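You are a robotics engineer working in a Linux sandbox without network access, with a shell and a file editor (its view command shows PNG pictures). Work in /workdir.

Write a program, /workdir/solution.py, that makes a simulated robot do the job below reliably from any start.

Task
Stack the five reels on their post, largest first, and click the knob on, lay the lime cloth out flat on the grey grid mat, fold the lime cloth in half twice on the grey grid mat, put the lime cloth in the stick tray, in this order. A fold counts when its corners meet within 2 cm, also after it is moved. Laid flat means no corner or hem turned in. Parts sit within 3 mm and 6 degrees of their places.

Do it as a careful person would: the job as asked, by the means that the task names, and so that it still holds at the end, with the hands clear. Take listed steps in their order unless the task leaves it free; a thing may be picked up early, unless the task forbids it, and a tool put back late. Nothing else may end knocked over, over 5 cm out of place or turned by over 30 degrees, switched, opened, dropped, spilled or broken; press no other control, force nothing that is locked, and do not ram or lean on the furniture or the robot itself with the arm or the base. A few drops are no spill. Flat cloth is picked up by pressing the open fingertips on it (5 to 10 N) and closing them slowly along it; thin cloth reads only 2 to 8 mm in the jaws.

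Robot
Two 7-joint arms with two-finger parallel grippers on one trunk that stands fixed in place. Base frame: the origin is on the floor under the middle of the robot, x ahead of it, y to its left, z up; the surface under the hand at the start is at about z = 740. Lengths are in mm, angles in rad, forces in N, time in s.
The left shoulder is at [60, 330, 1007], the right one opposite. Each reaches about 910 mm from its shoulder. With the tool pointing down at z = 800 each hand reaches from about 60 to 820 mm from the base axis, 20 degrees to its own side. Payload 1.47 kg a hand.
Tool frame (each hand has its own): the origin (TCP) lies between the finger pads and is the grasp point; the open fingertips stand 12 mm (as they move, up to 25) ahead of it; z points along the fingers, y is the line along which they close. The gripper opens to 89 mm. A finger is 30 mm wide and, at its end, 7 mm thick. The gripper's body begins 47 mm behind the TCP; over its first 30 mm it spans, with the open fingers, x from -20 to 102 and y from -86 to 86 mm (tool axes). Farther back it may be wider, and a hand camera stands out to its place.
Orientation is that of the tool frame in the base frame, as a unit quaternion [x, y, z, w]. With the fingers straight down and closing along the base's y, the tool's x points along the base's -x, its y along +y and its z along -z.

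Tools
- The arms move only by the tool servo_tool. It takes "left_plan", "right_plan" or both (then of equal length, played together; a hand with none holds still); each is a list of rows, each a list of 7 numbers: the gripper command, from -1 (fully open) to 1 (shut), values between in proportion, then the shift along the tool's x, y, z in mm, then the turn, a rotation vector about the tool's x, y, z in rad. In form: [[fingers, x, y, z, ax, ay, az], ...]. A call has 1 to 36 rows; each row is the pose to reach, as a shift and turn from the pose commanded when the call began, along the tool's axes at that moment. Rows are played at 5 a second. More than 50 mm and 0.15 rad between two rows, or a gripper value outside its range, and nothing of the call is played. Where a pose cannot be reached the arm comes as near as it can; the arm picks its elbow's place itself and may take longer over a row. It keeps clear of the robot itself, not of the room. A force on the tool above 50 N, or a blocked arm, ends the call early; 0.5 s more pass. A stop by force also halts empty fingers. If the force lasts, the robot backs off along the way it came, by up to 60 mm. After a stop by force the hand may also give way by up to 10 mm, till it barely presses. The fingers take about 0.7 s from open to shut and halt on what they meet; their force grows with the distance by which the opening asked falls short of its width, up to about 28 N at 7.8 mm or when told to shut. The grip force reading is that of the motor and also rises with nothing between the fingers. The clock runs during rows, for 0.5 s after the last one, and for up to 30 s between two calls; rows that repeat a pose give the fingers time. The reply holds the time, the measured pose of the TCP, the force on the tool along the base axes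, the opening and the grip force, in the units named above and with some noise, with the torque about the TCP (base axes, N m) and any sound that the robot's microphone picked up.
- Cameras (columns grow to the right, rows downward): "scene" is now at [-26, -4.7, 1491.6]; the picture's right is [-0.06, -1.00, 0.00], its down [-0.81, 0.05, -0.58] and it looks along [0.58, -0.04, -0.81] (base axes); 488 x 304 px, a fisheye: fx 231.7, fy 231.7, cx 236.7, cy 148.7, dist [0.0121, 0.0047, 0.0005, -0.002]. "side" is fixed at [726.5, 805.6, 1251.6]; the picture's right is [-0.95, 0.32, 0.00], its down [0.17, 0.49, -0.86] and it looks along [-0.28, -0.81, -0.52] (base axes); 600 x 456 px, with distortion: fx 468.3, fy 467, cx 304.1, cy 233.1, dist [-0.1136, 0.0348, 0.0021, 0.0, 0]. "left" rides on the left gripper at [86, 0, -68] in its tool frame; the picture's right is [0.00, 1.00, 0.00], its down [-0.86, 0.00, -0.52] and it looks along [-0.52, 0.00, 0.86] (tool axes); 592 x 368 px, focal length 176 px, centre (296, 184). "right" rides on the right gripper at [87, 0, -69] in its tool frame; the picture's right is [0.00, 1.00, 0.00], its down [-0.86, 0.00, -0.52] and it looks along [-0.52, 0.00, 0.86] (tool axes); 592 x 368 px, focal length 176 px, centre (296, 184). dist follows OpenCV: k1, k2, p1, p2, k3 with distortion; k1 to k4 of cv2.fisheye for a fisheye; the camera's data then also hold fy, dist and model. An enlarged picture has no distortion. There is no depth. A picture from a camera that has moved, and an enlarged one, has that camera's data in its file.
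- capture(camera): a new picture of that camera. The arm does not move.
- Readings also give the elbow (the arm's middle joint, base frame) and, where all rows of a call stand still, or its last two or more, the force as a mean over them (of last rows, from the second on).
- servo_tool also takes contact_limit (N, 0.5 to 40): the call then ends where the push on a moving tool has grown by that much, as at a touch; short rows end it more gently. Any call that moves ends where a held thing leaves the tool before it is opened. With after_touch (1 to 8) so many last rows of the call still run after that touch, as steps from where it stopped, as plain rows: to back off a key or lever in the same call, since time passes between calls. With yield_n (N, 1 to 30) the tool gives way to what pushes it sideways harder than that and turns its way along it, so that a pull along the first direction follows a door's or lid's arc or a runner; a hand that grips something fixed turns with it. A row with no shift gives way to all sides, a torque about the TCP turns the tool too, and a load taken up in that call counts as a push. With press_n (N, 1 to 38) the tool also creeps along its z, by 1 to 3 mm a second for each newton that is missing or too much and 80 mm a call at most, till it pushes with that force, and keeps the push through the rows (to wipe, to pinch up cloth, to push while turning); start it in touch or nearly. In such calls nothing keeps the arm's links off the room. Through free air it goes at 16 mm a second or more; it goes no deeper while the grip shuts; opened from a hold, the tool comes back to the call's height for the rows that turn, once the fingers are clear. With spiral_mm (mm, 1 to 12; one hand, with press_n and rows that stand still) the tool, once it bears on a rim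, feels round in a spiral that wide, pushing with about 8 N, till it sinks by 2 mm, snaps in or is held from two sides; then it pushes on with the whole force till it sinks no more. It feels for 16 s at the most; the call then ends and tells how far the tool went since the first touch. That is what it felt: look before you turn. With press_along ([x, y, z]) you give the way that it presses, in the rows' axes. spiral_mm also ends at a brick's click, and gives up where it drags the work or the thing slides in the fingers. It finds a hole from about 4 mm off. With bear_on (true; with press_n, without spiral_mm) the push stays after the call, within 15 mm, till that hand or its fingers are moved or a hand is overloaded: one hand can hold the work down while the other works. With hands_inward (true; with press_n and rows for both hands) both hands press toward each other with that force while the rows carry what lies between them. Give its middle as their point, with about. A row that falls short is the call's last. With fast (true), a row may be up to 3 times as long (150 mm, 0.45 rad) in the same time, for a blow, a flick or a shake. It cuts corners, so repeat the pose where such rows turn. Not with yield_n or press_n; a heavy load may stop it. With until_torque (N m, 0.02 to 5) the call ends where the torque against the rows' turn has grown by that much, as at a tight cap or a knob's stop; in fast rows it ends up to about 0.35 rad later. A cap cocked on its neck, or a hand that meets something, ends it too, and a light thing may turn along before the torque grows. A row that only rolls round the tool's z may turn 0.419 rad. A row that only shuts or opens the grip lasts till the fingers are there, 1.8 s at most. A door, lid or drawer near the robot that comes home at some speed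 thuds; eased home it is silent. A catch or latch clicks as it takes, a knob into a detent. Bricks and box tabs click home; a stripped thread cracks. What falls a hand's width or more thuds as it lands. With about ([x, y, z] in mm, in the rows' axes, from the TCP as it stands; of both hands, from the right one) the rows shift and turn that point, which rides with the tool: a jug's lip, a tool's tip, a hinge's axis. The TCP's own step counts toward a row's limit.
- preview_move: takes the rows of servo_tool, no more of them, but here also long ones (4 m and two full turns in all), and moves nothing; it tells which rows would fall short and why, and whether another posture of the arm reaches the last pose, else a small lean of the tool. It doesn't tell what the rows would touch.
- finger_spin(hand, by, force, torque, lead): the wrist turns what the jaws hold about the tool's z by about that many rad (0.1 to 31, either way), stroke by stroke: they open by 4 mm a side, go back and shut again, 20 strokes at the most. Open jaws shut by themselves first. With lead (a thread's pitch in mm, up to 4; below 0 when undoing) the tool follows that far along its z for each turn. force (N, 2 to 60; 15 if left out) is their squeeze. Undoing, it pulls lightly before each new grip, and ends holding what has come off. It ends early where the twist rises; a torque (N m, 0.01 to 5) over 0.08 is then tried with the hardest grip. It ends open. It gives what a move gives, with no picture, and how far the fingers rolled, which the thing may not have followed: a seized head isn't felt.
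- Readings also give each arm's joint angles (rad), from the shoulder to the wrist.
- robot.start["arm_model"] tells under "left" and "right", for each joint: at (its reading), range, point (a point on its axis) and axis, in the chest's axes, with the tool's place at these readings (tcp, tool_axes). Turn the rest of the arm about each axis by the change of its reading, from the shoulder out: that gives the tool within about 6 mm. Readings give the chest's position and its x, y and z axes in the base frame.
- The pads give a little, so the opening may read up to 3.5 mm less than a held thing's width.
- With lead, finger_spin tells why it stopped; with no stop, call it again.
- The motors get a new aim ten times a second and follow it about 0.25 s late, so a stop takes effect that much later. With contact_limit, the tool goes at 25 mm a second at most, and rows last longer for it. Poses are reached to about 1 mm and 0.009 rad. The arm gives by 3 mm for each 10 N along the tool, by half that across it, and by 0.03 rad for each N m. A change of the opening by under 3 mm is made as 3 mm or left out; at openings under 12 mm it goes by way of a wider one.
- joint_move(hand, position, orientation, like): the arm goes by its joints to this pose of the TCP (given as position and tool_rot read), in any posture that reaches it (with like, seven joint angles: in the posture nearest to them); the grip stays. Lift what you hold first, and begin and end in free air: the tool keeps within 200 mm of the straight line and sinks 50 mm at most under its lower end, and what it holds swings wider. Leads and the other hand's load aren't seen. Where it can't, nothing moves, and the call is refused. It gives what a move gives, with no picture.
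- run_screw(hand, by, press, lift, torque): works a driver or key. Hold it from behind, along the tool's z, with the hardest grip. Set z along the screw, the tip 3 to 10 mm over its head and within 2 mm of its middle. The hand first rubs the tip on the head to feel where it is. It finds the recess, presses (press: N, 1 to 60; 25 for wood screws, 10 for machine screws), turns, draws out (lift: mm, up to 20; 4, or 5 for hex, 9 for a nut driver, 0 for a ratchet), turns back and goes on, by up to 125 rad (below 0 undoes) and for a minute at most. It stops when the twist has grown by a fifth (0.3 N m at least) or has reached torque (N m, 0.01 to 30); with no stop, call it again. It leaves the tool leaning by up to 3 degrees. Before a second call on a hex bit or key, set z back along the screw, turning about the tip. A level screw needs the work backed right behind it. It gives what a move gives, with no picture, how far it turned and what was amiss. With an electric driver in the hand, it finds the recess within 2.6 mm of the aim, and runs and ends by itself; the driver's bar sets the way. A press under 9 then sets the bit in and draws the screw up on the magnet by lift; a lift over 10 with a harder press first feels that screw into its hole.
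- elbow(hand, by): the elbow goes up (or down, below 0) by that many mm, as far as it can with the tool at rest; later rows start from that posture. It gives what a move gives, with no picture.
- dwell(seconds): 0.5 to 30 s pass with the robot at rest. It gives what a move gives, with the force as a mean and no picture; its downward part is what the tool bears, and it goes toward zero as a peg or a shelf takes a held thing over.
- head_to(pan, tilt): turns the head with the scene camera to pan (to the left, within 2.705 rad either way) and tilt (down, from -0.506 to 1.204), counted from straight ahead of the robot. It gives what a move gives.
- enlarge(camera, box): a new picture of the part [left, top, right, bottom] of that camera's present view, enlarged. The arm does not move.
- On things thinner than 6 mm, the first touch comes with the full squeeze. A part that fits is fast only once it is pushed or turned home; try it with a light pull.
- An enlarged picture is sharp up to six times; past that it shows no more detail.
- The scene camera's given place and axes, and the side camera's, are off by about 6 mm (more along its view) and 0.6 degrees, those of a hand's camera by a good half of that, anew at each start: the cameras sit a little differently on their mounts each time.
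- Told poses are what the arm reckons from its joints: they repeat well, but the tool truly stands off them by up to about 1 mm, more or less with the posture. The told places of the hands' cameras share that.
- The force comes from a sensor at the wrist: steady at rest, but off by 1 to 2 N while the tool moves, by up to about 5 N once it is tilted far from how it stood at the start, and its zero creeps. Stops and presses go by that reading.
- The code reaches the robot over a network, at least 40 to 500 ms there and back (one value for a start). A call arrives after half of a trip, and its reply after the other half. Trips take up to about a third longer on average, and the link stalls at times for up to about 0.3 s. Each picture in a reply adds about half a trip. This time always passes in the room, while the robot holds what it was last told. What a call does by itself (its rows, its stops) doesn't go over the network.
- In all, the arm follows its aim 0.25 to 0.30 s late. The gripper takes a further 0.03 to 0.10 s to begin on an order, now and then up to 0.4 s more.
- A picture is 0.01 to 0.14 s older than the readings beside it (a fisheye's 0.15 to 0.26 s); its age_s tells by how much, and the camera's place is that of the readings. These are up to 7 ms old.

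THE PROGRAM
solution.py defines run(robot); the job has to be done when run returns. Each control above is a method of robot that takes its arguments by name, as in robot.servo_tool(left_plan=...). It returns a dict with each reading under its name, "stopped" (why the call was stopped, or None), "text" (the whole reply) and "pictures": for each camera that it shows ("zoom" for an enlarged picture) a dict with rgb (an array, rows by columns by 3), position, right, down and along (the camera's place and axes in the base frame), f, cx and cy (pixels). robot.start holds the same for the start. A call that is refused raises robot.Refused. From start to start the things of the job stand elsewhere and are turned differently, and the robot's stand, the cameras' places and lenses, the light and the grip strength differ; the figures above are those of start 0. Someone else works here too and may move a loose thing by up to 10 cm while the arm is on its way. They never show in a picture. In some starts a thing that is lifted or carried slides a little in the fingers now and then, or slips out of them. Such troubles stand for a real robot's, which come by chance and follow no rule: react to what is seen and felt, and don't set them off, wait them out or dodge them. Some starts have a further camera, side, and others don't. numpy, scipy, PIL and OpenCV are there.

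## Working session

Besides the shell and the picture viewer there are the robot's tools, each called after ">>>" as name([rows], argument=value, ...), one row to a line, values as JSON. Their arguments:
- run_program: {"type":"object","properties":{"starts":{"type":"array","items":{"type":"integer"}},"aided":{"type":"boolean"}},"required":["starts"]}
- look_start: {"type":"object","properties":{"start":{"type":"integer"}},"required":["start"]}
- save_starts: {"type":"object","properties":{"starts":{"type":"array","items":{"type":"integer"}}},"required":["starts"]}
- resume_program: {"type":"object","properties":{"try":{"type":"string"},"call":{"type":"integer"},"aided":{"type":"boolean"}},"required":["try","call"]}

Start 0 reads:
clock: 0.0
left_position: [418.0, 198.8, 1025.4]
left_tool_rot: [0.0, 1.0, 0.0, 0.0]
left_ft_force: [0.0, 0.0, 0.0]
left_torque: [0.0, 0.0, 0.0]
left_grip_width: 88.9
left_grip_force: 0.0
left_joint angles: [0.668, -0.342, -0.276, 2.203, -0.096, 1.269, -2.704]
left_elbow: [29.2, 372.9, 1299.9]
right_position: [420.4, -194.3, 1026.0]
right_tool_rot: [-0.001, 1.0, 0.0, 0.001]
right_ft_force: [0.0, 0.0, 0.0]
right_torque: [0.0, 0.0, 0.0]
right_grip_width: 88.9
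right_grip_force: 0.0
right_joint angles: [1.407, -0.527, -0.852, 2.175, -0.398, 1.349, -2.424]
right_elbow: [80.0, -452.1, 1278.1]
chest position: [-0.1, -0.0, 1007.1]
chest axes: [[1.0, 0.0004, 0.0], [-0.0004, 1.0, 0.0], [0.0, 0.0, 1.0]]
head pan, tilt: [-0.061, 0.949]
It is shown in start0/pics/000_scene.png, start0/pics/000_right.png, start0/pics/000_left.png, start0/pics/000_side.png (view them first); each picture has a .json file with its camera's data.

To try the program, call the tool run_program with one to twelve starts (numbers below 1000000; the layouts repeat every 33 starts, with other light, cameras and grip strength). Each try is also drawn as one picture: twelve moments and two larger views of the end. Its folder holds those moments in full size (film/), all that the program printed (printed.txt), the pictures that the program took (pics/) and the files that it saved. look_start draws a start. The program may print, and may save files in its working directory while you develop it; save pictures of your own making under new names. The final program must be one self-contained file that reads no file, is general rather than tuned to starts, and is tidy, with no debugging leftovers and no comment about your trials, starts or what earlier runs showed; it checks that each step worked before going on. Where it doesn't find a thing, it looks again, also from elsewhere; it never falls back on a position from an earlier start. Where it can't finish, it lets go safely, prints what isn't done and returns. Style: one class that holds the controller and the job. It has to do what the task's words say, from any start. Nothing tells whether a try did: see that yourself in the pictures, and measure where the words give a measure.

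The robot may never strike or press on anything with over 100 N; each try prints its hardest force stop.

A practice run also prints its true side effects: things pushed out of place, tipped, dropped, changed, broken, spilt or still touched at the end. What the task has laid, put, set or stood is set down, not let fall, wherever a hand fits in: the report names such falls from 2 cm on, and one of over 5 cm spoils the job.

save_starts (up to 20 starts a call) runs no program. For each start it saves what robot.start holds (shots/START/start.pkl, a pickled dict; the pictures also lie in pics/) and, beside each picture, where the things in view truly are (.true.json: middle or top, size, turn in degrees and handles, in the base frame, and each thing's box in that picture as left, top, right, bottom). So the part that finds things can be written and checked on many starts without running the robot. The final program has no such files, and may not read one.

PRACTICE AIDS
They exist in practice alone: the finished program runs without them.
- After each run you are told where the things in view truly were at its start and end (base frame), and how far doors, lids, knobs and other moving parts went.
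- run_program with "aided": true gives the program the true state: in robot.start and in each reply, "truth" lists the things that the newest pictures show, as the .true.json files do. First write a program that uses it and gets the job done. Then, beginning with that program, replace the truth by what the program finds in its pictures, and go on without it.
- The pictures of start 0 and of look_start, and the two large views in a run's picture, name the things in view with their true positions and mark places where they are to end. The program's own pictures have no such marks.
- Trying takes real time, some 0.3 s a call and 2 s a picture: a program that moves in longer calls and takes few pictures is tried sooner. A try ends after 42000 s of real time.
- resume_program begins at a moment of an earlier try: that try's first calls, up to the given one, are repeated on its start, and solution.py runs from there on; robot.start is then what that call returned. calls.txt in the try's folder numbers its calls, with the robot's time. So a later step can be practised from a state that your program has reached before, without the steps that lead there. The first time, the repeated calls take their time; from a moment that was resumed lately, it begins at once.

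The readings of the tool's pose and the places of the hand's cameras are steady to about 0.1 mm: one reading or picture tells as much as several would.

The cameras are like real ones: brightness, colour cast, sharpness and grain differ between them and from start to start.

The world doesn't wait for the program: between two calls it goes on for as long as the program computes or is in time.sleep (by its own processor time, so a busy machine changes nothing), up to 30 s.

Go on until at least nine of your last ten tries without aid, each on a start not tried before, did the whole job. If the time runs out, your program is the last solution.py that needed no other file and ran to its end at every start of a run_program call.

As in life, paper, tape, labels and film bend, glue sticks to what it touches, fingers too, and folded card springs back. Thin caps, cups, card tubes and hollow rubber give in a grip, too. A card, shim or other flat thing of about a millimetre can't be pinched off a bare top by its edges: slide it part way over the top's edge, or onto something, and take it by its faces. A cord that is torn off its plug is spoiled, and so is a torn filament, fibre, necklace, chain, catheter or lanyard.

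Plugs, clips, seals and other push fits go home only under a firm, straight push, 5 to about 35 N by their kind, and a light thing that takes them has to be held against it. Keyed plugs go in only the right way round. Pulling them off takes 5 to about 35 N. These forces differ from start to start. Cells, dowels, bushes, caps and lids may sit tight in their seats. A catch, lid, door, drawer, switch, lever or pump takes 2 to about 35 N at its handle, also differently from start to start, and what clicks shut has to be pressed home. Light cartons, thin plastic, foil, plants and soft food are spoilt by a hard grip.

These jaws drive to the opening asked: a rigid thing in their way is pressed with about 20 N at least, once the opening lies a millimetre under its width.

```bash
cd /workdir; ls -laR . | head -50; nproc; free -g; python3 -c "import numpy, scipy, cv2, PIL; print(numpy.__version__, scipy.__version__, cv2.__version__, PIL.__version__)"; python3 --version; for f in start0/pics/*.json; do echo $f; cat $f; echo; done
```

```text
.:
total 16
drwxr-xr-x  4 agent agent 4096 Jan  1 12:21 .
drwxr-xr-x 22 root  root  4096 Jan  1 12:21 ..
drwxr-xr-x  2 agent agent 4096 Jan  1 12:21 pics
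drwxr-xr-x  3 agent agent 4096 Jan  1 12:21 start0

./pics:
total 8
drwxr-xr-x 2 agent agent 4096 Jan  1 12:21 .
drwxr-xr-x 4 agent agent 4096 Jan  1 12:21 ..

./start0:
total 12
drwxr-xr-x 3 agent agent 4096 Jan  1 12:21 .
drwxr-xr-x 4 agent agent 4096 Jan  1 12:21 ..
drwxr-xr-x 2 agent agent 4096 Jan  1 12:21 pics

./start0/pics:
total 1144
drwxr-xr-x 2 agent agent   4096 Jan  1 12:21 .
drwxr-xr-x 3 agent agent   4096 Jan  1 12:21 ..
-rw-r--r-- 1 agent agent    194 Jan  1  1970 000_left.json
-rw-r--r-- 1 agent agent 273811 Jan  1  1970 000_left.png
-rw-r--r-- 1 agent agent    194 Jan  1  1970 000_right.json
-rw-r--r-- 1 agent agent 269784 Jan  1  1970 000_right.png
-rw-r--r-- 1 agent agent    271 Jan  1  1970 000_scene.json
-rw-r--r-- 1 agent agent 200382 Jan  1  1970 000_scene.png
-rw-r--r-- 1 agent agent    271 Jan  1  1970 000_side.json
-rw-r--r-- 1 agent agent 401136 Jan  1  1970 000_side.png
2
               total        used        free      shared  buff/cache   available
Mem:               3           0           3           0           0           3
Swap:              0           0           0
2.3.5 1.16.1 4.12.0 12.3.0
Python 3.13.15
start0/pics/000_left.json
{"position": [332.2, 199.0, 1093.7], "right": [0.001, 1.0, -0.0001], "down": [0.8547, -0.0008, 0.5191], "along": [0.5191, -0.0006, -0.8547], "f": 175.9, "cx": 296.0, "cy": 184.0, "age_s": 0.023}
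start0/pics/000_right.json
{"position": [334.4, -193.3, 1095.7], "right": [-0.0005, 1.0, 0.0007], "down": [0.8545, 0.0001, 0.5195], "along": [0.5195, 0.0008, -0.8545], "f": 175.9, "cx": 296.0, "cy": 184.0, "age_s": 0.046}
start0/pics/000_scene.json
{"position": [-26.0, -4.7, 1491.6], "right": [-0.0611, -0.9981, 0.0], "down": [-0.8112, 0.0497, -0.5826], "along": [0.5815, -0.0356, -0.8128], "f": 231.7, "cx": 236.7, "cy": 148.7, "fy": 231.7, "dist": [0.0121, 0.0047, 0.0005, -0.002], "model": "fisheye", "age_s": 0.215}
start0/pics/000_side.json
{"position": [726.5, 805.6, 1251.6], "right": [-0.9458, 0.3249, 0.0], "down": [0.1679, 0.4888, -0.8561], "along": [-0.2781, -0.8097, -0.5168], "f": 468.3, "cx": 304.1, "cy": 233.1, "fy": 467.0, "dist": [-0.1136, 0.0348, 0.0021, 0.0, 0], "model": "radial", "age_s": 0.089}
```

View /workdir/start0/pics/000_scene.png

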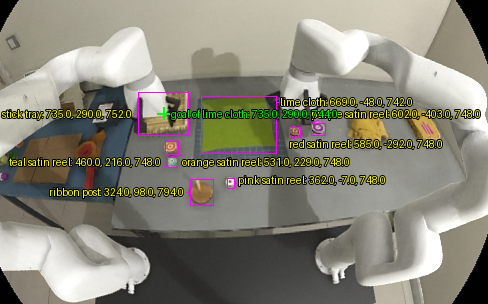

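View /workdir/start0/pics/000_right.png

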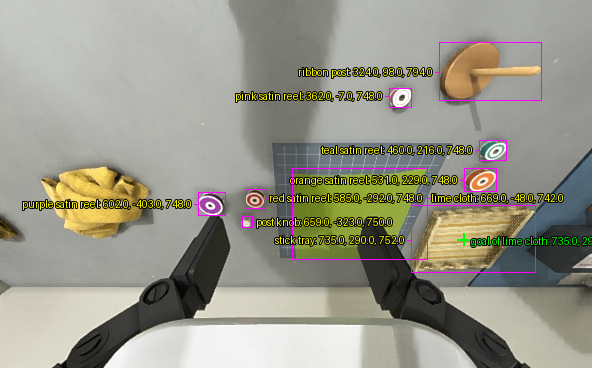

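View /workdir/start0/pics/000_left.png

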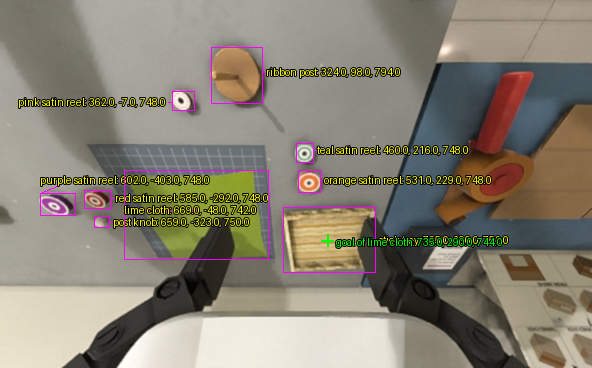

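View /workdir/start0/pics/000_side.png

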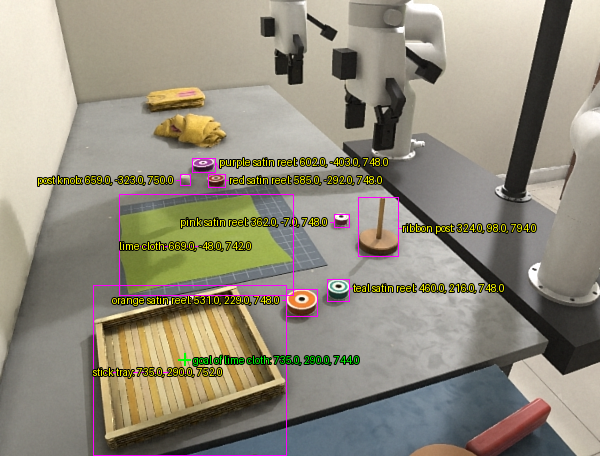

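>>> save_starts(starts=[0,1,2,3,4,5,6,7,8,9,10,11,12,13,14,15,16,17,18,19])

```text
shots/0: start.pkl, pics/000_scene.true.json, pics/000_right.true.json, pics/000_left.true.json, pics/000_side.true.json
shots/1: start.pkl, pics/000_scene.true.json, pics/000_right.true.json, pics/000_left.true.json, pics/000_side.true.json
shots/2: start.pkl, pics/000_scene.true.json, pics/000_right.true.json, pics/000_left.true.json, pics/000_side.true.json
shots/3: start.pkl, pics/000_scene.true.json, pics/000_right.true.json, pics/000_left.true.json, pics/000_side.true.json
shots/4: start.pkl, pics/000_scene.true.json, pics/000_right.true.json, pics/000_left.true.json, pics/000_side.true.json
shots/5: start.pkl, pics/000_scene.true.json, pics/000_right.true.json, pics/000_left.true.json, pics/000_side.true.json
shots/6: start.pkl, pics/000_scene.true.json, pics/000_right.true.json, pics/000_left.true.json, pics/000_side.true.json
shots/7: start.pkl, pics/000_scene.true.json, pics/000_right.true.json, pics/000_left.true.json, pics/000_side.true.json
shots/8: start.pkl, pics/000_scene.true.json, pics/000_right.true.json, pics/000_left.true.json, pics/000_side.true.json
shots/9: start.pkl, pics/000_scene.true.json, pics/000_right.true.json, pics/000_left.true.json, pics/000_side.true.json
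shots/10: start.pkl, pics/000_scene.true.json, pics/000_right.true.json, pics/000_left.true.json, pics/000_side.true.json
shots/11: start.pkl, pics/000_scene.true.json, pics/000_right.true.json, pics/000_left.true.json, pics/000_side.true.json
shots/12: start.pkl, pics/000_scene.true.json, pics/000_right.true.json, pics/000_left.true.json, pics/000_side.true.json
shots/13: start.pkl, pics/000_scene.true.json, pics/000_right.true.json, pics/000_left.true.json, pics/000_side.true.json
shots/14: start.pkl, pics/000_scene.true.json, pics/000_right.true.json, pics/000_left.true.json, pics/000_side.true.json
shots/15: start.pkl, pics/000_scene.true.json, pics/000_right.true.json, pics/000_left.true.json, pics/000_side.true.json
shots/16: start.pkl, pics/000_scene.true.json, pics/000_right.true.json, pics/000_left.true.json, pics/000_side.true.json
shots/17: start.pkl, pics/000_scene.true.json, pics/000_right.true.json, pics/000_left.true.json, pics/000_side.true.json
shots/18: start.pkl, pics/000_scene.true.json, pics/000_right.true.json, pics/000_left.true.json, pics/000_side.true.json
shots/19: start.pkl, pics/000_scene.true.json, pics/000_right.true.json, pics/000_left.true.json, pics/000_side.true.json
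```

```bash
cd /workdir; ls shots/0 shots/0/pics; cat shots/0/pics/000_scene.true.json; echo; python3 -c "
import pickle
s=pickle.load(open('shots/0/start.pkl','rb'))
for k,v in s.items():
    if k=='pictures':
        for c,p in v.items(): print(c,{a:(b if a!='rgb' else b.shape) for a,b in p.items()})
    else: print(k,repr(v))
"
```

```text
shots/0:
pics
start.pkl

shots/0/pics:
000_left.json
000_left.png
000_left.true.json
000_right.json
000_right.png
000_right.true.json
000_scene.json
000_scene.png
000_scene.true.json
000_side.json
000_side.png
000_side.true.json
{"time_s": 0.0, "things": [{"name": "ribbon post", "centre": [324.0, 98.0, 794.0], "size": [80.0, 80.0, 108.0], "yaw": 93.0, "tilt": 0, "foot_top_z": [740.0, 848.0], "box": [190, 179, 213, 205]}, {"name": "purple satin reel", "centre": [602.0, -403.0, 748.0], "size": [58.0, 57.0, 16.0], "yaw": -164.0, "tilt": 0, "foot_top_z": [740.0, 756.0], "box": [311, 123, 325, 135]}, {"name": "orange satin reel", "centre": [531.0, 229.0, 748.0], "size": [51.0, 50.0, 16.0], "yaw": 4.0, "tilt": 0, "foot_top_z": [740.0, 756.0], "box": [165, 141, 178, 154]}, {"name": "red satin reel", "centre": [585.0, -292.0, 748.0], "size": [44.0, 43.0, 16.0], "yaw": 173.0, "tilt": 0, "foot_top_z": [740.0, 756.0], "box": [289, 127, 300, 137]}, {"name": "teal satin reel", "centre": [460.0, 216.0, 748.0], "size": [37.0, 36.0, 16.0], "yaw": -11.0, "tilt": 0, "foot_top_z": [740.0, 756.0], "box": [167, 157, 177, 167]}, {"name": "pink satin reel", "centre": [362.0, -7.0, 748.0], "size": [30.0, 29.0, 16.0], "yaw": -25.0, "tilt": 0, "foot_top_z": [740.0, 756.0], "box": [227, 178, 234, 188]}, {"name": "post knob", "centre": [659.0, -323.0, 750.0], "size": [24.0, 24.0, 20.0], "yaw": 85.0, "tilt": 0, "foot_top_z": [740.0, 760.0]}, {"name": "lime cloth",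 "centre": [669.0, -48.0, 742.0], "corners": [[505.0, 102.0, 743.0], [520.0, -200.0, 743.0], [823.0, -191.0, 743.0], [808.0, 111.0, 745.0]], "top_z": 745.0, "own_corners": [[505.0, 102.0, 743.0], [520.0, -200.0, 743.0], [823.0, -191.0, 743.0], [808.0, 111.0, 745.0]], "lies_open": 1.0, "box": [201, 96, 276, 153]}, {"name": "grey grid mat", "top": [635.0, -55.0, 742.0], "size": [372.0, 372.0], "yaw": 90.0}, {"name": "stick tray", "top": [735.0, 290.0, 744.0], "size": [208.0, 208.0], "yaw": -85.0}, {"name": "stick tray", "centre": [735.0, 290.0, 752.0], "size": [230.0, 230.0, 24.0], "yaw": -85.0, "tilt": 0, "foot_top_z": [740.0, 764.0], "box": [138, 92, 188, 135]}]}
stopped None
text 'clock: 0.0\nleft_position: [418.0, 198.8, 1025.4]\nleft_tool_rot: [0.0, 1.0, 0.0, 0.0]\nleft_ft_force: [0.0, 0.0, 0.0]\nleft_torque: [0.0, 0.0, 0.0]\nleft_grip_width: 88.9\nleft_grip_force: 0.0\nleft_joint angles: [0.668, -0.342, -0.276, 2.203, -0.096, 1.269, -2.704]\nleft_elbow: [29.2, 372.9, 1299.9]\nright_position: [420.4, -194.3, 1026.0]\nright_tool_rot: [-0.001, 1.0, 0.0, 0.001]\nright_ft_force: [0.0, 0.0, 0.0]\nright_torque: [0.0, 0.0, 0.0]\nright_grip_width: 88.9\nright_grip_force: 0.0\nright_joint angles: [1.407, -0.527, -0.852, 2.175, -0.398, 1.349, -2.424]\nright_elbow: [80.0, -452.1, 1278.1]\nchest position: [-0.1, -0.0, 1007.1]\nchest axes: [[1.0, 0.0004, 0.0], [-0.0004, 1.0, 0.0], [0.0, 0.0, 1.0]]\nhead pan, tilt: [-0.061, 0.949]'
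clock 0.0
left_position [418.0, 198.8, 1025.4]
left_tool_rot [0.0, 1.0, 0.0, 0.0]
left_ft_force [0.0, 0.0, 0.0]
left_torque [0.0, 0.0, 0.0]
left_grip_width 88.9
left_grip_force 0.0
left_joint angles [0.668, -0.342, -0.276, 2.203, -0.096, 1.269, -2.704]
left_elbow [29.2, 372.9, 1299.9]
right_position [420.4, -194.3, 1026.0]
right_tool_rot [-0.001, 1.0, 0.0, 0.001]
right_ft_force [0.0, 0.0, 0.0]
right_torque [0.0, 0.0, 0.0]
right_grip_width 88.9
right_grip_force 0.0
right_joint angles [1.407, -0.527, -0.852, 2.175, -0.398, 1.349, -2.424]
right_elbow [80.0, -452.1, 1278.1]
chest position [-0.1, -0.0, 1007.1]
chest axes [[1.0, 0.0004, 0.0], [-0.0004, 1.0, 0.0], [0.0, 0.0, 1.0]]
head pan, tilt [-0.061, 0.949]
scene {'position': array([ -26. ,   -4.7, 1491.6]), 'right': array([-0.0611, -0.9981,  0.    ]), 'down': array([-0.8112,  0.0497, -0.5826]), 'along': array([ 0.5815, -0.0356, -0.8128]), 'f': 231.7, 'cx': 236.7, 'cy': 148.7, 'fy': 231.7, 'dist': array([ 0.0121,  0.0047,  0.0005, -0.002 ]), 'model': 'fisheye', 'age_s': 0.215, 'rgb': (304, 488, 3)}
right {'position': array([ 334.4, -193.3, 1095.7]), 'right': array([-5.e-04,  1.e+00,  7.e-04]), 'down': array([8.545e-01, 1.000e-04, 5.195e-01]), 'along': array([ 5.195e-01,  8.000e-04, -8.545e-01]), 'f': 175.9, 'cx': 296.0, 'cy': 184.0, 'age_s': 0.046, 'rgb': (368, 592, 3)}
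left {'position': array([ 332.2,  199. , 1093.7]), 'right': array([ 1.e-03,  1.e+00, -1.e-04]), 'down': array([ 8.547e-01, -8.000e-04,  5.191e-01]), 'along': array([ 5.191e-01, -6.000e-04, -8.547e-01]), 'f': 175.9, 'cx': 296.0, 'cy': 184.0, 'age_s': 0.023, 'rgb': (368, 592, 3)}
side {'position': array([ 726.5,  805.6, 1251.6]), 'right': array([-0.9458,  0.3249,  0.    ]), 'down': array([ 0.1679,  0.4888, -0.8561]), 'along': array([-0.2781, -0.8097, -0.5168]), 'f': 468.3, 'cx': 304.1, 'cy': 233.1, 'fy': 467.0, 'dist': array([-0.1136,  0.0348,  0.0021,  0.    ,  0.    ]), 'model': 'radial', 'age_s': 0.089, 'rgb': (456, 600, 3)}
arm_model {'left': {'at': [0.66916, -0.34226, -0.27489, 2.20348, -0.09564, 1.26903, -2.70386], 'range': [[-3.05433, 3.05433], [-2.02458, 2.05949], [-3.05433, 3.05433], [-0.05236, 3.15905], [-3.05433, 3.05433], [-1.65806, 3.10669], [-3.05433, 3.05433]], 'point': [[60.0, 330.0, 0.0], [60.0, 330.0, 0.0], [-17.1, 391.0, 276.0], [29.1, 372.6, 293.0], [349.1, 231.0, 265.1], [349.1, 231.0, 265.1], [418.0, 198.7, 168.1]], 'axis': [[0.0, 0.0, -1.0], [0.6204, 0.7843, 0.0], [0.2632, -0.2082, -0.942], [0.3964, 0.9135, -0.0911], [-0.8649, 0.4049, 0.2965], [0.424, 0.9057, 0.0], [-0.0006, 0.0003, 1.0]], 'slides': [False, False, False, False, False, False, False], 'tcp': [418.1, 198.7, 18.3], 'tool_axes': [[-1.0, 0.0001, -0.0006], [0.0001, 1.0, -0.0003], [0.0006, -0.0003, -1.0]]}, 'right': {'at': [1.40674, -0.52726, -0.85172, 2.17451, -0.39846, 1.35001, -2.42356], 'range': [[-3.05433, 3.05433], [-2.02458, 2.05949], [-3.05433, 3.05433], [-0.05236, 3.15905], [-3.05433, 3.05433], [-1.65806, 3.10669], [-3.05433, 3.05433]], 'point': [[60.0, -330.0, 0.0], [60.0, -330.0, 0.0], [35.9, -475.5, 253.2], [79.8, -452.4, 270.6], [362.8, -244.6, 265.7], [362.8, -244.6, 265.7], [420.0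, -194.4, 168.8]], 'axis': [[0.0, 0.0, 1.0], [-0.9866, 0.1633, 0.0], [-0.0822, -0.4964, 0.8642], [-0.5436, 0.7491, 0.3786], [0.7343, 0.643, -0.2178], [-0.6588, 0.7523, -0.0001], [0.001, 0.0007, -1.0]], 'slides': [False, False, False, False, False, False, False], 'tcp': [420.2, -194.3, 19.0], 'tool_axes': [[-1.0, -0.0012, -0.001], [-0.0012, 1.0, 0.0007], [0.001, 0.0007, -1.0]]}}
```

>>> save_starts(starts=[20,21,22,23,24,25,26,27,28,29,30,31,32,33,34,35,36,37,38,39])

```text
shots/20: start.pkl, pics/000_scene.true.json, pics/000_right.true.json, pics/000_left.true.json, pics/000_side.true.json
shots/21: start.pkl, pics/000_scene.true.json, pics/000_right.true.json, pics/000_left.true.json, pics/000_side.true.json
shots/22: start.pkl, pics/000_scene.true.json, pics/000_right.true.json, pics/000_left.true.json, pics/000_side.true.json
shots/23: start.pkl, pics/000_scene.true.json, pics/000_right.true.json, pics/000_left.true.json, pics/000_side.true.json
shots/24: start.pkl, pics/000_scene.true.json, pics/000_right.true.json, pics/000_left.true.json, pics/000_side.true.json
shots/25: start.pkl, pics/000_scene.true.json, pics/000_right.true.json, pics/000_left.true.json, pics/000_side.true.json
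shots/26: start.pkl, pics/000_scene.true.json, pics/000_right.true.json, pics/000_left.true.json, pics/000_side.true.json
shots/27: start.pkl, pics/000_scene.true.json, pics/000_right.true.json, pics/000_left.true.json, pics/000_side.true.json
shots/28: start.pkl, pics/000_scene.true.json, pics/000_right.true.json, pics/000_left.true.json, pics/000_side.true.json
shots/29: start.pkl, pics/000_scene.true.json, pics/000_right.true.json, pics/000_left.true.json, pics/000_side.true.json
shots/30: start.pkl, pics/000_scene.true.json, pics/000_right.true.json, pics/000_left.true.json, pics/000_side.true.json
shots/31: start.pkl, pics/000_scene.true.json, pics/000_right.true.json, pics/000_left.true.json, pics/000_side.true.json
shots/32: start.pkl, pics/000_scene.true.json, pics/000_right.true.json, pics/000_left.true.json, pics/000_side.true.json
shots/33: start.pkl, pics/000_scene.true.json, pics/000_right.true.json, pics/000_left.true.json, pics/000_side.true.json
shots/34: start.pkl, pics/000_scene.true.json, pics/000_right.true.json, pics/000_left.true.json, pics/000_side.true.json
shots/35: start.pkl, pics/000_scene.true.json, pics/000_right.true.json, pics/000_left.true.json, pics/000_side.true.json
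shots/36: start.pkl, pics/000_scene.true.json, pics/000_right.true.json, pics/000_left.true.json, pics/000_side.true.json
shots/37: start.pkl, pics/000_scene.true.json, pics/000_right.true.json, pics/000_left.true.json, pics/000_side.true.json
shots/38: start.pkl, pics/000_scene.true.json, pics/000_right.true.json, pics/000_left.true.json, pics/000_side.true.json
shots/39: start.pkl, pics/000_scene.true.json, pics/000_right.true.json, pics/000_left.true.json, pics/000_side.true.json
```

```bash
cd /workdir; cat > summ.py <<'E'
import json,glob,pickle,sys
for i in range(40):
    th={}
    for f in glob.glob(f'shots/{i}/pics/*.true.json'):
        for t in json.load(open(f))['things']:
            th[t['name']+('_top' if 'top' in t else '')]=t
    s=pickle.load(open(f'shots/{i}/start.pkl','rb'))
    print('==',i,list(s['pictures']),s['left_position'],s['right_position'],s['head pan, tilt'],s['chest position'])
    for n,t in th.items():
        if 'corners' in t: print('   ',n,t['corners'],t['own_corners'] if t['own_corners']!=t['corners'] else '',t['top_z'],t['lies_open'])
        else: print('   ',n,t.get('centre',t.get('top')),t['size'],t['yaw'],t.get('tilt'))
E
python3 summ.py | head -150
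```

```text
== 0 ['scene', 'right', 'left', 'side'] [418.0, 198.8, 1025.4] [420.4, -194.3, 1026.0] [-0.061, 0.949] [-0.1, -0.0, 1007.1]
    ribbon post [324.0, 98.0, 794.0] [80.0, 80.0, 108.0] 93.0 0
    purple satin reel [602.0, -403.0, 748.0] [58.0, 57.0, 16.0] -164.0 0
    orange satin reel [531.0, 229.0, 748.0] [51.0, 50.0, 16.0] 4.0 0
    red satin reel [585.0, -292.0, 748.0] [44.0, 43.0, 16.0] 173.0 0
    teal satin reel [460.0, 216.0, 748.0] [37.0, 36.0, 16.0] -11.0 0
    pink satin reel [362.0, -7.0, 748.0] [30.0, 29.0, 16.0] -25.0 0
    post knob [659.0, -323.0, 750.0] [24.0, 24.0, 20.0] 85.0 0
    lime cloth [[505.0, 102.0, 743.0], [520.0, -200.0, 743.0], [823.0, -191.0, 743.0], [808.0, 111.0, 745.0]]  745.0 1.0
    grey grid mat_top [635.0, -55.0, 742.0] [372.0, 372.0] 90.0 None
    stick tray_top [735.0, 290.0, 744.0] [208.0, 208.0] -85.0 None
    stick tray [735.0, 290.0, 752.0] [230.0, 230.0, 24.0] -85.0 0
== 1 ['scene', 'right', 'left', 'side'] [428.1, 176.0, 1029.5] [422.6, -187.9, 1080.2] [-0.337, 0.803] [0.0, 0.1, 1007.0]
    ribbon post [320.0, 19.0, 794.0] [80.0, 80.0, 108.0] 80.0 0
    purple satin reel [489.0, -420.0, 748.0] [58.0, 57.0, 16.0] 21.0 0
    orange satin reel [509.0, 211.0, 748.0] [51.0, 50.0, 16.0] 13.0 0
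    red satin reel [342.0, -217.0, 748.0] [44.0, 43.0, 16.0] -124.0 0
    teal satin reel [457.0, 135.0, 748.0] [37.0, 36.0, 16.0] -86.0 0
    pink satin reel [877.0, -324.0, 748.0] [30.0, 29.0, 16.0] -176.0 0
    post knob [602.0, -418.0, 750.0] [24.0, 24.0, 20.0] 140.0 0
    lime cloth [[381.0, -36.0, 741.0], [460.0, -327.0, 743.0], [755.0, -254.0, 743.0], [676.0, 38.0, 745.0]]  745.0 1.0
    grey grid mat_top [635.0, -155.0, 742.0] [372.0, 372.0] 90.0 None
    stick tray_top [695.0, 172.0, 744.0] [208.0, 208.0] -92.0 None
    stick tray [695.0, 172.0, 752.0] [230.0, 230.0, 24.0] -92.0 0
    red tape gun [466.0, 494.0, 769.0] [307.0, 125.0, 58.0] 10.0 0
== 2 ['scene', 'right', 'left', 'side'] [447.4, 116.0, 986.2] [457.0, -317.4, 1033.1] [-0.602, 0.805] [-0.2, 0.1, 1006.9]
    ribbon post [384.0, -170.0, 794.0] [80.0, 80.0, 108.0] -32.0 0
    purple satin reel [307.0, -349.0, 748.0] [58.0, 57.0, 16.0] 108.0 0
    orange satin reel [490.0, 60.0, 748.0] [51.0, 50.0, 16.0] -114.0 0
    red satin reel [589.0, -554.0, 748.0] [44.0, 43.0, 16.0] -48.0 0
    teal satin reel [443.0, 199.0, 748.0] [37.0, 36.0, 16.0] 90.0 0
    pink satin reel [457.0, -470.0, 748.0] [30.0, 29.0, 16.0] -68.0 0
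    post knob [522.0, -535.0, 750.0] [24.0, 24.0, 20.0] -54.0 0
    lime cloth [[432.0, -159.0, 743.0], [601.0, -410.0, 741.0], [856.0, -245.0, 741.0], [687.0, 5.0, 744.0]]  744.0 1.0
    grey grid mat_top [635.0, -205.0, 742.0] [372.0, 372.0] 90.0 None
    stick tray_top [724.0, 145.0, 744.0] [208.0, 208.0] -87.0 None
    stick tray [724.0, 145.0, 752.0] [230.0, 230.0, 24.0] -87.0 0
    red tape gun [466.0, 444.0, 769.0] [307.0, 125.0, 58.0] 10.0 0
    shipping label [702.0, 425.0, 815.0] [76.0, 114.0, 0.0] -90.0 0
== 3 ['scene', 'right', 'left', 'side'] [433.8, 161.8, 1011.8] [374.5, -113.6, 1090.7] [0.258, 1.005] [0.0, 0.0, 1006.9]
    ribbon post [318.0, 161.0, 794.0] [80.0, 80.0, 108.0] -91.0 0
    purple satin reel [535.0, -385.0, 748.0] [58.0, 57.0, 16.0] 10.0 0
    orange satin reel [374.0, -50.0, 748.0] [51.0, 50.0, 16.0] -8.0 0
    red satin reel [377.0, -178.0, 748.0] [44.0, 43.0, 16.0] 31.0 0
    teal satin reel [489.0, 247.0, 748.0] [37.0, 36.0, 16.0] -4.0 0
    pink satin reel [544.0, -313.0, 748.0] [30.0, 29.0, 16.0] 133.0 0
    post knob [877.0, -278.0, 750.0] [24.0, 24.0, 20.0] -115.0 0
    lime cloth [[460.0, 125.0, 743.0], [483.0, -177.0, 743.0], [786.0, -159.0, 743.0], [763.0, 142.0, 745.0]]  745.0 1.0
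    grey grid mat_top [635.0, -55.0, 742.0] [372.0, 372.0] 90.0 None
    stick tray_top [666.0, 278.0, 744.0] [208.0, 208.0] -92.0 None
    stick tray [666.0, 278.0, 752.0] [230.0, 230.0, 24.0] -92.0 0
== 4 ['scene', 'right', 'left', 'side'] [440.1, 143.9, 1007.3] [388.9, -250.9, 1064.8] [-0.424, 1.107] [-0.0, 0.1, 1007.0]
    ribbon post [370.0, 16.0, 794.0] [80.0, 80.0, 108.0] 168.0 0
    purple satin reel [389.0, -351.0, 748.0] [58.0, 57.0, 16.0] -113.0 0
    orange satin reel [294.0, 137.0, 748.0] [51.0, 50.0, 16.0] 19.0 0
    red satin reel [364.0, -437.0, 748.0] [44.0, 43.0, 16.0] -143.0 0
    teal satin reel [494.0, 170.0, 748.0] [37.0, 36.0, 16.0] -127.0 0
    pink satin reel [770.0, -414.0, 748.0] [30.0, 29.0, 16.0] -111.0 0
    post knob [595.0, -442.0, 750.0] [24.0, 24.0, 20.0] -164.0 0
    lime cloth [[431.0, 20.0, 742.0], [461.0, -281.0, 743.0], [763.0, -258.0, 743.0], [734.0, 43.0, 745.0]]  745.0 1.0
    grey grid mat_top [635.0, -155.0, 742.0] [372.0, 372.0] 90.0 None
    stick tray_top [718.0, 174.0, 744.0] [208.0, 208.0] -88.0 None
    stick tray [718.0, 174.0, 752.0] [230.0, 230.0, 24.0] -88.0 0
    red tape gun [466.0, 494.0, 769.0] [307.0, 125.0, 58.0] 10.0 0
== 5 ['scene', 'right', 'left', 'side'] [445.0, 285.8, 983.7] [447.7, -118.1, 1047.5] [-0.103, 1.058] [0.1, -0.0, 1007.0]
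    ribbon post [408.0, 219.0, 794.0] [80.0, 80.0, 108.0] 77.0 0
    purple satin reel [378.0, -79.0, 748.0] [58.0, 57.0, 16.0] 126.0 0
    orange satin reel [379.0, 120.0, 748.0] [51.0, 50.0, 16.0] 167.0 0
    red satin reel [580.0, -289.0, 748.0] [44.0, 43.0, 16.0] 105.0 0
    teal satin reel [470.0, 330.0, 748.0] [37.0, 36.0, 16.0] 160.0 0
    pink satin reel [663.0, -311.0, 748.0] [30.0, 29.0, 16.0] -3.0 0
    post knob [464.0, -327.0, 750.0] [24.0, 24.0, 20.0] -172.0 0
    lime cloth [[439.0, 11.0, 743.0], [563.0, -265.0, 741.0], [842.0, -146.0, 742.0], [719.0, 129.0, 745.0]]  745.0 1.0
    grey grid mat_top [635.0, -55.0, 742.0] [372.0, 372.0] 90.0 None
    stick tray_top [662.0, 279.0, 744.0] [208.0, 208.0] -95.0 None
    stick tray [662.0, 279.0, 752.0] [230.0, 230.0, 24.0] -95.0 0
    red tape gun [466.0, 594.0, 769.0] [307.0, 125.0, 58.0] 10.0 0
    shipping label [702.0, 575.0, 815.0] [76.0, 114.0, 0.0] -90.0 0
== 6 ['scene', 'right', 'left', 'side'] [421.2, 191.4, 1025.7] [356.9, -598.6, 1043.3] [-0.127, 0.909] [-0.1, 0.0, 1007.1]
    ribbon post [398.0, -103.0, 794.0] [80.0, 80.0, 108.0] -30.0 0
    purple satin reel [788.0, -332.0, 748.0] [58.0, 57.0, 16.0] 85.0 0
    orange satin reel [409.0, 265.0, 748.0] [51.0, 50.0, 16.0] -1.0 0
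    red satin reel [673.0, -346.0, 748.0] [44.0, 43.0, 16.0] 72.0 0
    teal satin reel [427.0, 341.0, 748.0] [37.0, 36.0, 16.0] -60.0 0
    pink satin reel [486.0, -306.0, 748.0] [30.0, 29.0, 16.0] -3.0 0
    post knob [426.0, -321.0, 750.0] [24.0, 24.0, 20.0] 101.0 0
    lime cloth [[418.0, 36.0, 741.0], [558.0, -232.0, 743.0], [830.0, -97.0, 743.0], [689.0, 170.0, 742.0]]  744.0 1.0
    grey grid mat_top [635.0, -55.0, 742.0] [372.0, 372.0] 90.0 None
    stick tray_top [697.0, 289.0, 744.0] [208.0, 208.0] -91.0 None
    yellow painting t-shirt [[502.0, -598.0, 757.0], [531.0, -773.0, 747.0], [717.0, -730.0, 747.0], [566.0, -546.0, 749.0]] [[580.0, -692.0, 741.0], [574.0, -669.0, 793.0], [540.0, -753.0, 741.0], [550.0, -573.0, 741.0]] 811.0 0.21
    stick tray [697.0, 289.0, 752.0] [230.0, 230.0, 24.0] -91.0 0
== 7 ['scene', 'right', 'left', 'side'] [358.6, 156.3, 1093.6] [482.1, -111.4, 1046.7] [-0.115, 1.044] [0.0, 0.0, 1007.2]
    ribbon post [380.0, 125.0, 794.0] [80.0, 80.0, 108.0] 61.0 0
    purple satin reel [544.0, -413.0, 748.0] [58.0, 57.0, 16.0] -10.0 0
    orange satin reel [396.0, 324.0, 748.0] [51.0, 50.0, 16.0] 148.0 0
    red satin reel [418.0, -192.0, 748.0] [44.0, 43.0, 16.0] -58.0 0
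    teal satin reel [319.0, 295.0, 748.0] [37.0, 36.0, 16.0] 52.0 0
    pink satin reel [690.0, -275.0, 748.0] [30.0, 29.0, 16.0] 98.0 0
    post knob [479.0, -295.0, 750.0] [24.0, 24.0, 20.0] -162.0 0
    lime cloth [[486.0, 103.0, 743.0], [495.0, -199.0, 743.0], [798.0, -197.0, 743.0], [790.0, 105.0, 745.0]]  745.0 1.0
    grey grid mat_top [635.0, -55.0, 742.0] [372.0, 372.0] 90.0 None
    stick tray_top [597.0, 295.0, 744.0] [208.0, 208.0] 93.0 None
    stick tray [597.0, 295.0, 752.0] [230.0, 230.0, 24.0] 93.0 0
== 8 ['scene', 'right', 'left', 'side'] [457.8, 247.4, 1081.1] [435.6, -155.8, 991.3] [0.194, 1.021] [0.1, -0.1, 1007.0]
    ribbon post [460.0, 185.0, 794.0] [80.0, 80.0, 108.0] -73.0 0
    purple satin reel [621.0, -325.0, 748.0] [58.0, 57.0, 16.0] 4.0 0
    orange satin reel [367.0, 30.0, 748.0] [51.0, 50.0, 16.0] -27.0 0
    red satin reel [489.0, -325.0, 748.0] [44.0, 43.0, 16.0] -115.0 0
    teal satin reel [468.0, 303.0, 748.0] [37.0, 36.0, 16.0] 63.0 0
    pink satin reel [399.0, -233.0, 748.0] [30.0, 29.0, 16.0] -51.0 0
    post knob [751.0, -301.0, 750.0] [24.0, 24.0, 20.0] -149.0 0
    lime cloth [[482.0, -193.0, 743.0], [784.0, -223.0, 743.0], [808.0, 78.0, 745.0], [507.0, 109.0, 743.0]] [[507.0, 109.0, 743.0], [482.0, -193.0, 743.0], [784.0, -223.0, 743.0], [808.0, 78.0, 745.0]] 745.0 1.0
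    grey grid mat_top [635.0, -55.0, 742.0] [372.0, 372.0] 90.0 None
    stick tray_top [675.0, 275.0, 744.0] [208.0, 208.0] -91.0 None
    stick tray [675.0, 275.0, 752.0] [230.0, 230.0, 24.0] -91.0 0
== 9 ['scene', 'right', 'left', 'side'] [514.9, 200.5, 987.2] [356.2, -599.8, 1023.4] [-0.333, 1.089] [-0.2, 0.1, 1007.1]
    ribbon post [397.0, 255.0, 794.0] [80.0, 80.0, 108.0] -34.0 0
    purple satin reel [553.0, -371.0, 748.0] [58.0, 57.0, 16.0] 69.0 0
    orange satin reel [419.0, 4.0, 748.0] [51.0, 50.0, 16.0] 179.0 0
    red satin reel [310.0, -262.0, 748.0] [44.0, 43.0, 16.0] -68.0 0
    teal satin reel [595.0, 181.0, 748.0] [37.0, 36.0, 16.0] -41.0 0
    pink satin reel [894.0, -367.0, 748.0] [30.0, 29.0, 16.0] 137.0 0
    post knob [711.0, -328.0, 750.0] [24.0, 24.0, 20.0] -4.0 0
    lime cloth [[547.0, 34.0, 743.0], [590.0, -266.0, 743.0], [891.0, -228.0, 741.0], [848.0, 71.0, 745.0]]  745.0 1.0
    grey grid mat_top [685.0, -105.0, 742.0] [372.0, 372.0] 90.0 None
    stick tray_top [765.0, 238.0, 744.0] [208.0, 208.0] -95.0 None
    stick tray [765.0, 238.0, 752.0] [230.0, 230.0, 24.0] -95.0 0
    yellow painting t-shirt [[552.0, -648.0, 757.0], [581.0, -823.0, 747.0], [767.0, -780.0, 747.0], [616.0, -596.0, 749.0]] [[630.0, -742.0, 741.0], [624.0, -719.0, 793.0], [590.0, -803.0, 741.0], [600.0, -623.0, 741.0]] 811.0 0.21
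    red tape gun [516.0, 544.0, 769.0] [307.0, 125.0, 58.0] 10.0 0
    shipping label [752.0, 525.0, 815.0] [76.0, 114.0, 0.0] -90.0 0
== 10 ['scene', 'right', 'left', 'side'] [398.9, 234.6, 1050.3] [439.6, -144.6, 1021.4] [0.065, 0.937] [-0.0, -0.1, 1006.9]
    ribbon post [490.0, 196.0, 794.0] [80.0, 80.0, 108.0] -90.0 0
    purple satin reel [881.0, -187.0, 748.0] [58.0, 57.0, 16.0] -14.0 0
    orange satin reel [434.0, 331.0, 748.0] [51.0, 50.0, 16.0] 137.0 0
    red satin reel [532.0, -321.0, 748.0] [44.0, 43.0, 16.0] -98.0 0
    teal satin reel [381.0, 236.0, 748.0] [37.0, 36.0, 16.0] -52.0 0
    pink satin reel [328.0, -296.0, 748.0] [30.0, 29.0, 16.0] 3.0 0
    post knob [612.0, -310.0, 750.0] [24.0, 24.0, 20.0] 136.0 0
    lime cloth [[465.0, 67.0, 743.0], [594.0, -199.0, 743.0], [870.0, -81.0, 741.0], [748.0, 176.0, 750.0]] [[465.0, 67.0, 743.0], [594.0, -199.0, 743.0], [870.0, -81.0, 741.0], [741.0, 178.0, 762.0]] 762.0 1.0
    grey grid mat_top [635.0, -55.0, 742.0] [372.0, 372.0] 90.0 None
    stick tray_top [695.0, 291.0, 744.0] [208.0, 208.0] -86.0 None
    stick tray [695.0, 291.0, 752.0] [230.0, 230.0, 24.0] -86.0 0
== 11 ['scene', 'right', 'left', 'side'] [447.8, 214.9, 1083.7] [426.3, -179.7, 1002.8] [-0.098, 1.047] [0.2, -0.1, 1006.9]
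    ribbon post [400.0, -76.0, 794.0] [80.0, 80.0, 108.0] -130.0 0
    purple satin reel [562.0, -356.0, 748.0] [58.0, 57.0, 16.0] -89.0 0
    orange satin reel [384.0, 322.0, 748.0] [51.0, 50.0, 16.0] -166.0 0
    red satin reel [415.0, -263.0, 748.0] [44.0, 43.0, 16.0] 116.0 0
    teal satin reel [472.0, 186.0, 748.0] [37.0, 36.0, 16.0] -130.0 0
    pink satin reel [523.0, -429.0, 748.0] [30.0, 29.0, 16.0] 137.0 0
    post knob [574.0, -419.0, 750.0] [24.0, 24.0, 20.0] -97.0 0Traceback (most recent call last):
  File "/workdir/summ.py", line 11, in <module>
    else: print('   ',n,t.get('centre',t.get('top')),t['size'],t['yaw'],t.get('tilt'))
          ~~~~~^^^^^^^^^^^^^^^^^^^^^^^^^^^^^^^^^^^^^^^^^^^^^^^^^^^^^^^^^^^^^^^^^^^^^^^
BrokenPipeError: [Errno 32] Broken pipe
```

```bash
cd /workdir; cat > summ.py <<'E'
import json,glob,pickle,sys
for i in range(40):
    th={}
    for f in glob.glob(f'shots/{i}/pics/*.true.json'):
        for t in json.load(open(f))['things']:
            th[t['name']+('_top' if 'top' in t else '')]=t
    s=pickle.load(open(f'shots/{i}/start.pkl','rb'))
    g=lambda n:[int(v) for v in th[n].get('centre',th[n].get('top'))[:2]] if n in th else None
    c=th['lime cloth']
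    print(i,len(s['pictures']),'post',g('ribbon post'),*[g(n+' satin reel') for n in 'purple orange red teal pink'.split()],'k',g('post knob'),'mat',g('grey grid mat_top'),'tray',g('stick tray'),'cl',g('lime cloth'),c['top_z'],c['lies_open'])
E
python3 summ.py
python3 - <<'E'
import cv2,numpy as np
for k in range(2):
    ims=[cv2.imread(f'/workdir/shots/{i}/pics/000_scene.png') for i in range(k*16,k*16+16)]
    cv2.imwrite(f'/workdir/pics/m{k}.png',np.vstack([np.hstack(ims[r*4:r*4+4]) for r in range(4)]))
E
```

```text
0 4 post [324, 98] [602, -403] [531, 229] [585, -292] [460, 216] [362, -7] k [659, -323] mat [635, -55] tray [735, 290] cl [669, -48] 745.0 1.0
1 4 post [320, 19] [489, -420] [509, 211] [342, -217] [457, 135] [877, -324] k [602, -418] mat [635, -155] tray [695, 172] cl [573, -147] 745.0 1.0
2 4 post [384, -170] [307, -349] [490, 60] [589, -554] [443, 199] [457, -470] k [522, -535] mat [635, -205] tray [724, 145] cl [649, -202] 744.0 1.0
3 4 post [318, 161] [535, -385] [374, -50] [377, -178] [489, 247] [544, -313] k [877, -278] mat [635, -55] tray [666, 278] cl [628, -20] 745.0 1.0
4 4 post [370, 16] [389, -351] [294, 137] [364, -437] [494, 170] [770, -414] k [595, -442] mat [635, -155] tray [718, 174] cl [602, -122] 745.0 1.0
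5 4 post [408, 219] [378, -79] [379, 120] [580, -289] [470, 330] [663, -311] k [464, -327] mat [635, -55] tray [662, 279] cl [646, -69] 745.0 1.0
6 4 post [398, -103] [788, -332] [409, 265] [673, -346] [427, 341] [486, -306] k [426, -321] mat [635, -55] tray [697, 289] cl [629, -31] 744.0 1.0
7 4 post [380, 125] [544, -413] [396, 324] [418, -192] [319, 295] [690, -275] k [479, -295] mat [635, -55] tray [597, 295] cl [647, -50] 745.0 1.0
8 4 post [460, 185] [621, -325] [367, 30] [489, -325] [468, 303] [399, -233] k [751, -301] mat [635, -55] tray [675, 275] cl [650, -61] 745.0 1.0
9 4 post [397, 255] [553, -371] [419, 4] [310, -262] [595, 181] [894, -367] k [711, -328] mat [685, -105] tray [765, 238] cl [724, -100] 745.0 1.0
10 4 post [490, 196] [881, -187] [434, 331] [532, -321] [381, 236] [328, -296] k [612, -310] mat [635, -55] tray [695, 291] cl [673, -8] 762.0 1.0
11 4 post [400, -76] [562, -356] [384, 322] [415, -263] [472, 186] [523, -429] k [574, -419] mat [635, -55] tray [666, 280] cl [633, -75] 745.0 1.0
12 4 post [369, 263] [910, -260] [368, 34] [574, -345] [465, 340] [588, -447] k [501, -344] mat [635, -55] tray [674, 273] cl [661, -49] 745.0 1.0
13 4 post [399, -134] [419, -249] [417, 132] [515, -453] [464, 47] [789, -433] k [406, -320] mat [685, -155] tray [713, 173] cl [667, -174] 745.0 1.0
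14 4 post [432, -61] [720, -356] [491, 296] [445, -195] [407, 168] [396, -300] k [638, -350] mat [685, -55] tray [715, 250] cl [672, -57] 784.0 0.45
15 4 post [496, 49] [361, -335] [366, 72] [579, -579] [358, -22] [446, -433] k [632, -435] mat [635, -205] tray [732, 137] cl [601, -227] 745.0 1.0
16 4 post [441, 197] [856, -390] [402, 66] [355, -183] [544, 325] [520, -343] k [662, -358] mat [685, -105] tray [766, 254] cl [739, -88] 745.0 1.0
17 4 post [361, -120] [393, -262] [491, 93] [664, -471] [390, 224] [461, -257] k [433, -359] mat [685, -205] tray [739, 141] cl [677, -177] 745.0 1.0
18 4 post [446, -254] [573, -582] [359, -8] [705, -574] [565, 114] [472, -477] k [585, -464] mat [685, -255] tray [735, 70] cl [689, -234] 745.0 1.0
19 4 post [381, -161] [400, -346] [400, 155] [386, -506] [487, 138] [623, -517] k [659, -446] mat [635, -205] tray [733, 136] cl [635, -229] 745.0 1.0
20 4 post [435, 60] [653, -374] [523, 171] [356, -84] [445, 289] [861, -256] k [352, -408] mat [635, -105] tray None cl [658, -146] 745.0 1.0
21 4 post [347, 21] [508, -354] [338, 195] [355, -192] [517, 346] [639, -334] k [577, -296] mat [635, -55] tray [736, 294] cl [607, -84] 745.0 1.0
22 4 post [395, -245] [550, -499] [385, -111] [405, -333] [381, 47] [481, -330] k [720, -520] mat [685, -255] tray [773, 78] cl [691, -236] 745.0 1.0
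23 4 post [498, 167] [648, -529] [436, -114] [330, -198] [410, 65] [701, -427] k [373, -319] mat [635, -155] tray [689, 183] cl [638, -185] 745.0 1.0
24 4 post [403, 239] [418, -137] [428, 348] [392, -28] [502, 220] [402, -341] k [612, -297] mat [635, -55] tray None cl [647, -66] 745.0 1.0
25 4 post [421, 17] [843, -373] [486, 150] [452, -397] [374, 204] [459, -284] k [685, -377] mat [685, -105] tray [731, 225] cl [698, -117] 745.0 1.0
26 4 post [398, -158] [882, -304] [383, 9] [321, -265] [494, 87] [550, -495] k [729, -546] mat [635, -205] tray [676, 125] cl [655, -234] 745.0 1.0
27 4 post [396, -38] [541, -501] [464, 53] [727, -457] [432, 162] [394, -276] k [580, -425] mat [635, -205] tray [657, 69] cl [622, -207] 784.0 0.45
28 4 post [381, -201] [841, -571] [320, -40] [899, -433] [495, 13] [768, -547] k [696, -520] mat [635, -255] tray [665, 82] cl [671, -199] 744.0 1.0
29 4 post [392, -116] [568, -551] [402, -4] [398, -257] [495, 47] [496, -475] k [902, -314] mat [635, -205] tray [687, 145] cl [683, -212] 745.0 1.0
30 4 post [320, 111] [639, -431] [483, 193] [316, -353] [500, 93] [910, -239] k [376, -368] mat [635, -155] tray None cl [630, -120] 745.0 1.0
31 4 post [545, 182] [739, -493] [403, 109] [575, -569] [537, 75] [432, -204] k [442, -432] mat [685, -205] tray None cl [716, -242] 745.0 1.0
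32 4 post [347, -137] [556, -634] [523, 72] [402, -248] [391, -22] [353, -329] k [417, -426] mat [635, -255] tray [742, 65] cl [610, -283] 745.0 1.0
33 4 post [324, 98] [602, -403] [531, 229] [585, -292] [460, 216] [362, -7] k [659, -323] mat [635, -55] tray None cl [669, -48] 745.0 1.0
34 4 post [320, 19] [489, -420] [509, 211] [342, -217] [457, 135] [877, -324] k [602, -418] mat [635, -155] tray [695, 172] cl [573, -147] 745.0 1.0
35 4 post [384, -170] [307, -349] [490, 60] [589, -554] [443, 199] [457, -470] k [522, -535] mat [635, -205] tray None cl [649, -202] 744.0 1.0
36 4 post [318, 161] [535, -385] [374, -50] [377, -178] [489, 247] [544, -313] k [877, -278] mat [635, -55] tray [666, 278] cl [628, -20] 745.0 1.0
37 4 post [370, 16] [388, -351] [294, 137] [364, -437] [494, 170] [770, -415] k [595, -443] mat [635, -155] tray [718, 174] cl [602, -122] 745.0 1.0
38 4 post [408, 219] [378, -79] [379, 120] [580, -288] [470, 330] [663, -311] k [464, -327] mat [635, -55] tray [662, 279] cl [646, -68] 745.0 1.0
39 4 post [398, -103] [788, -332] [409, 265] [673, -346] [427, 341] [486, -306] k [426, -321] mat [635, -55] tray [697, 289] cl [629, -31] 744.0 1.0
```

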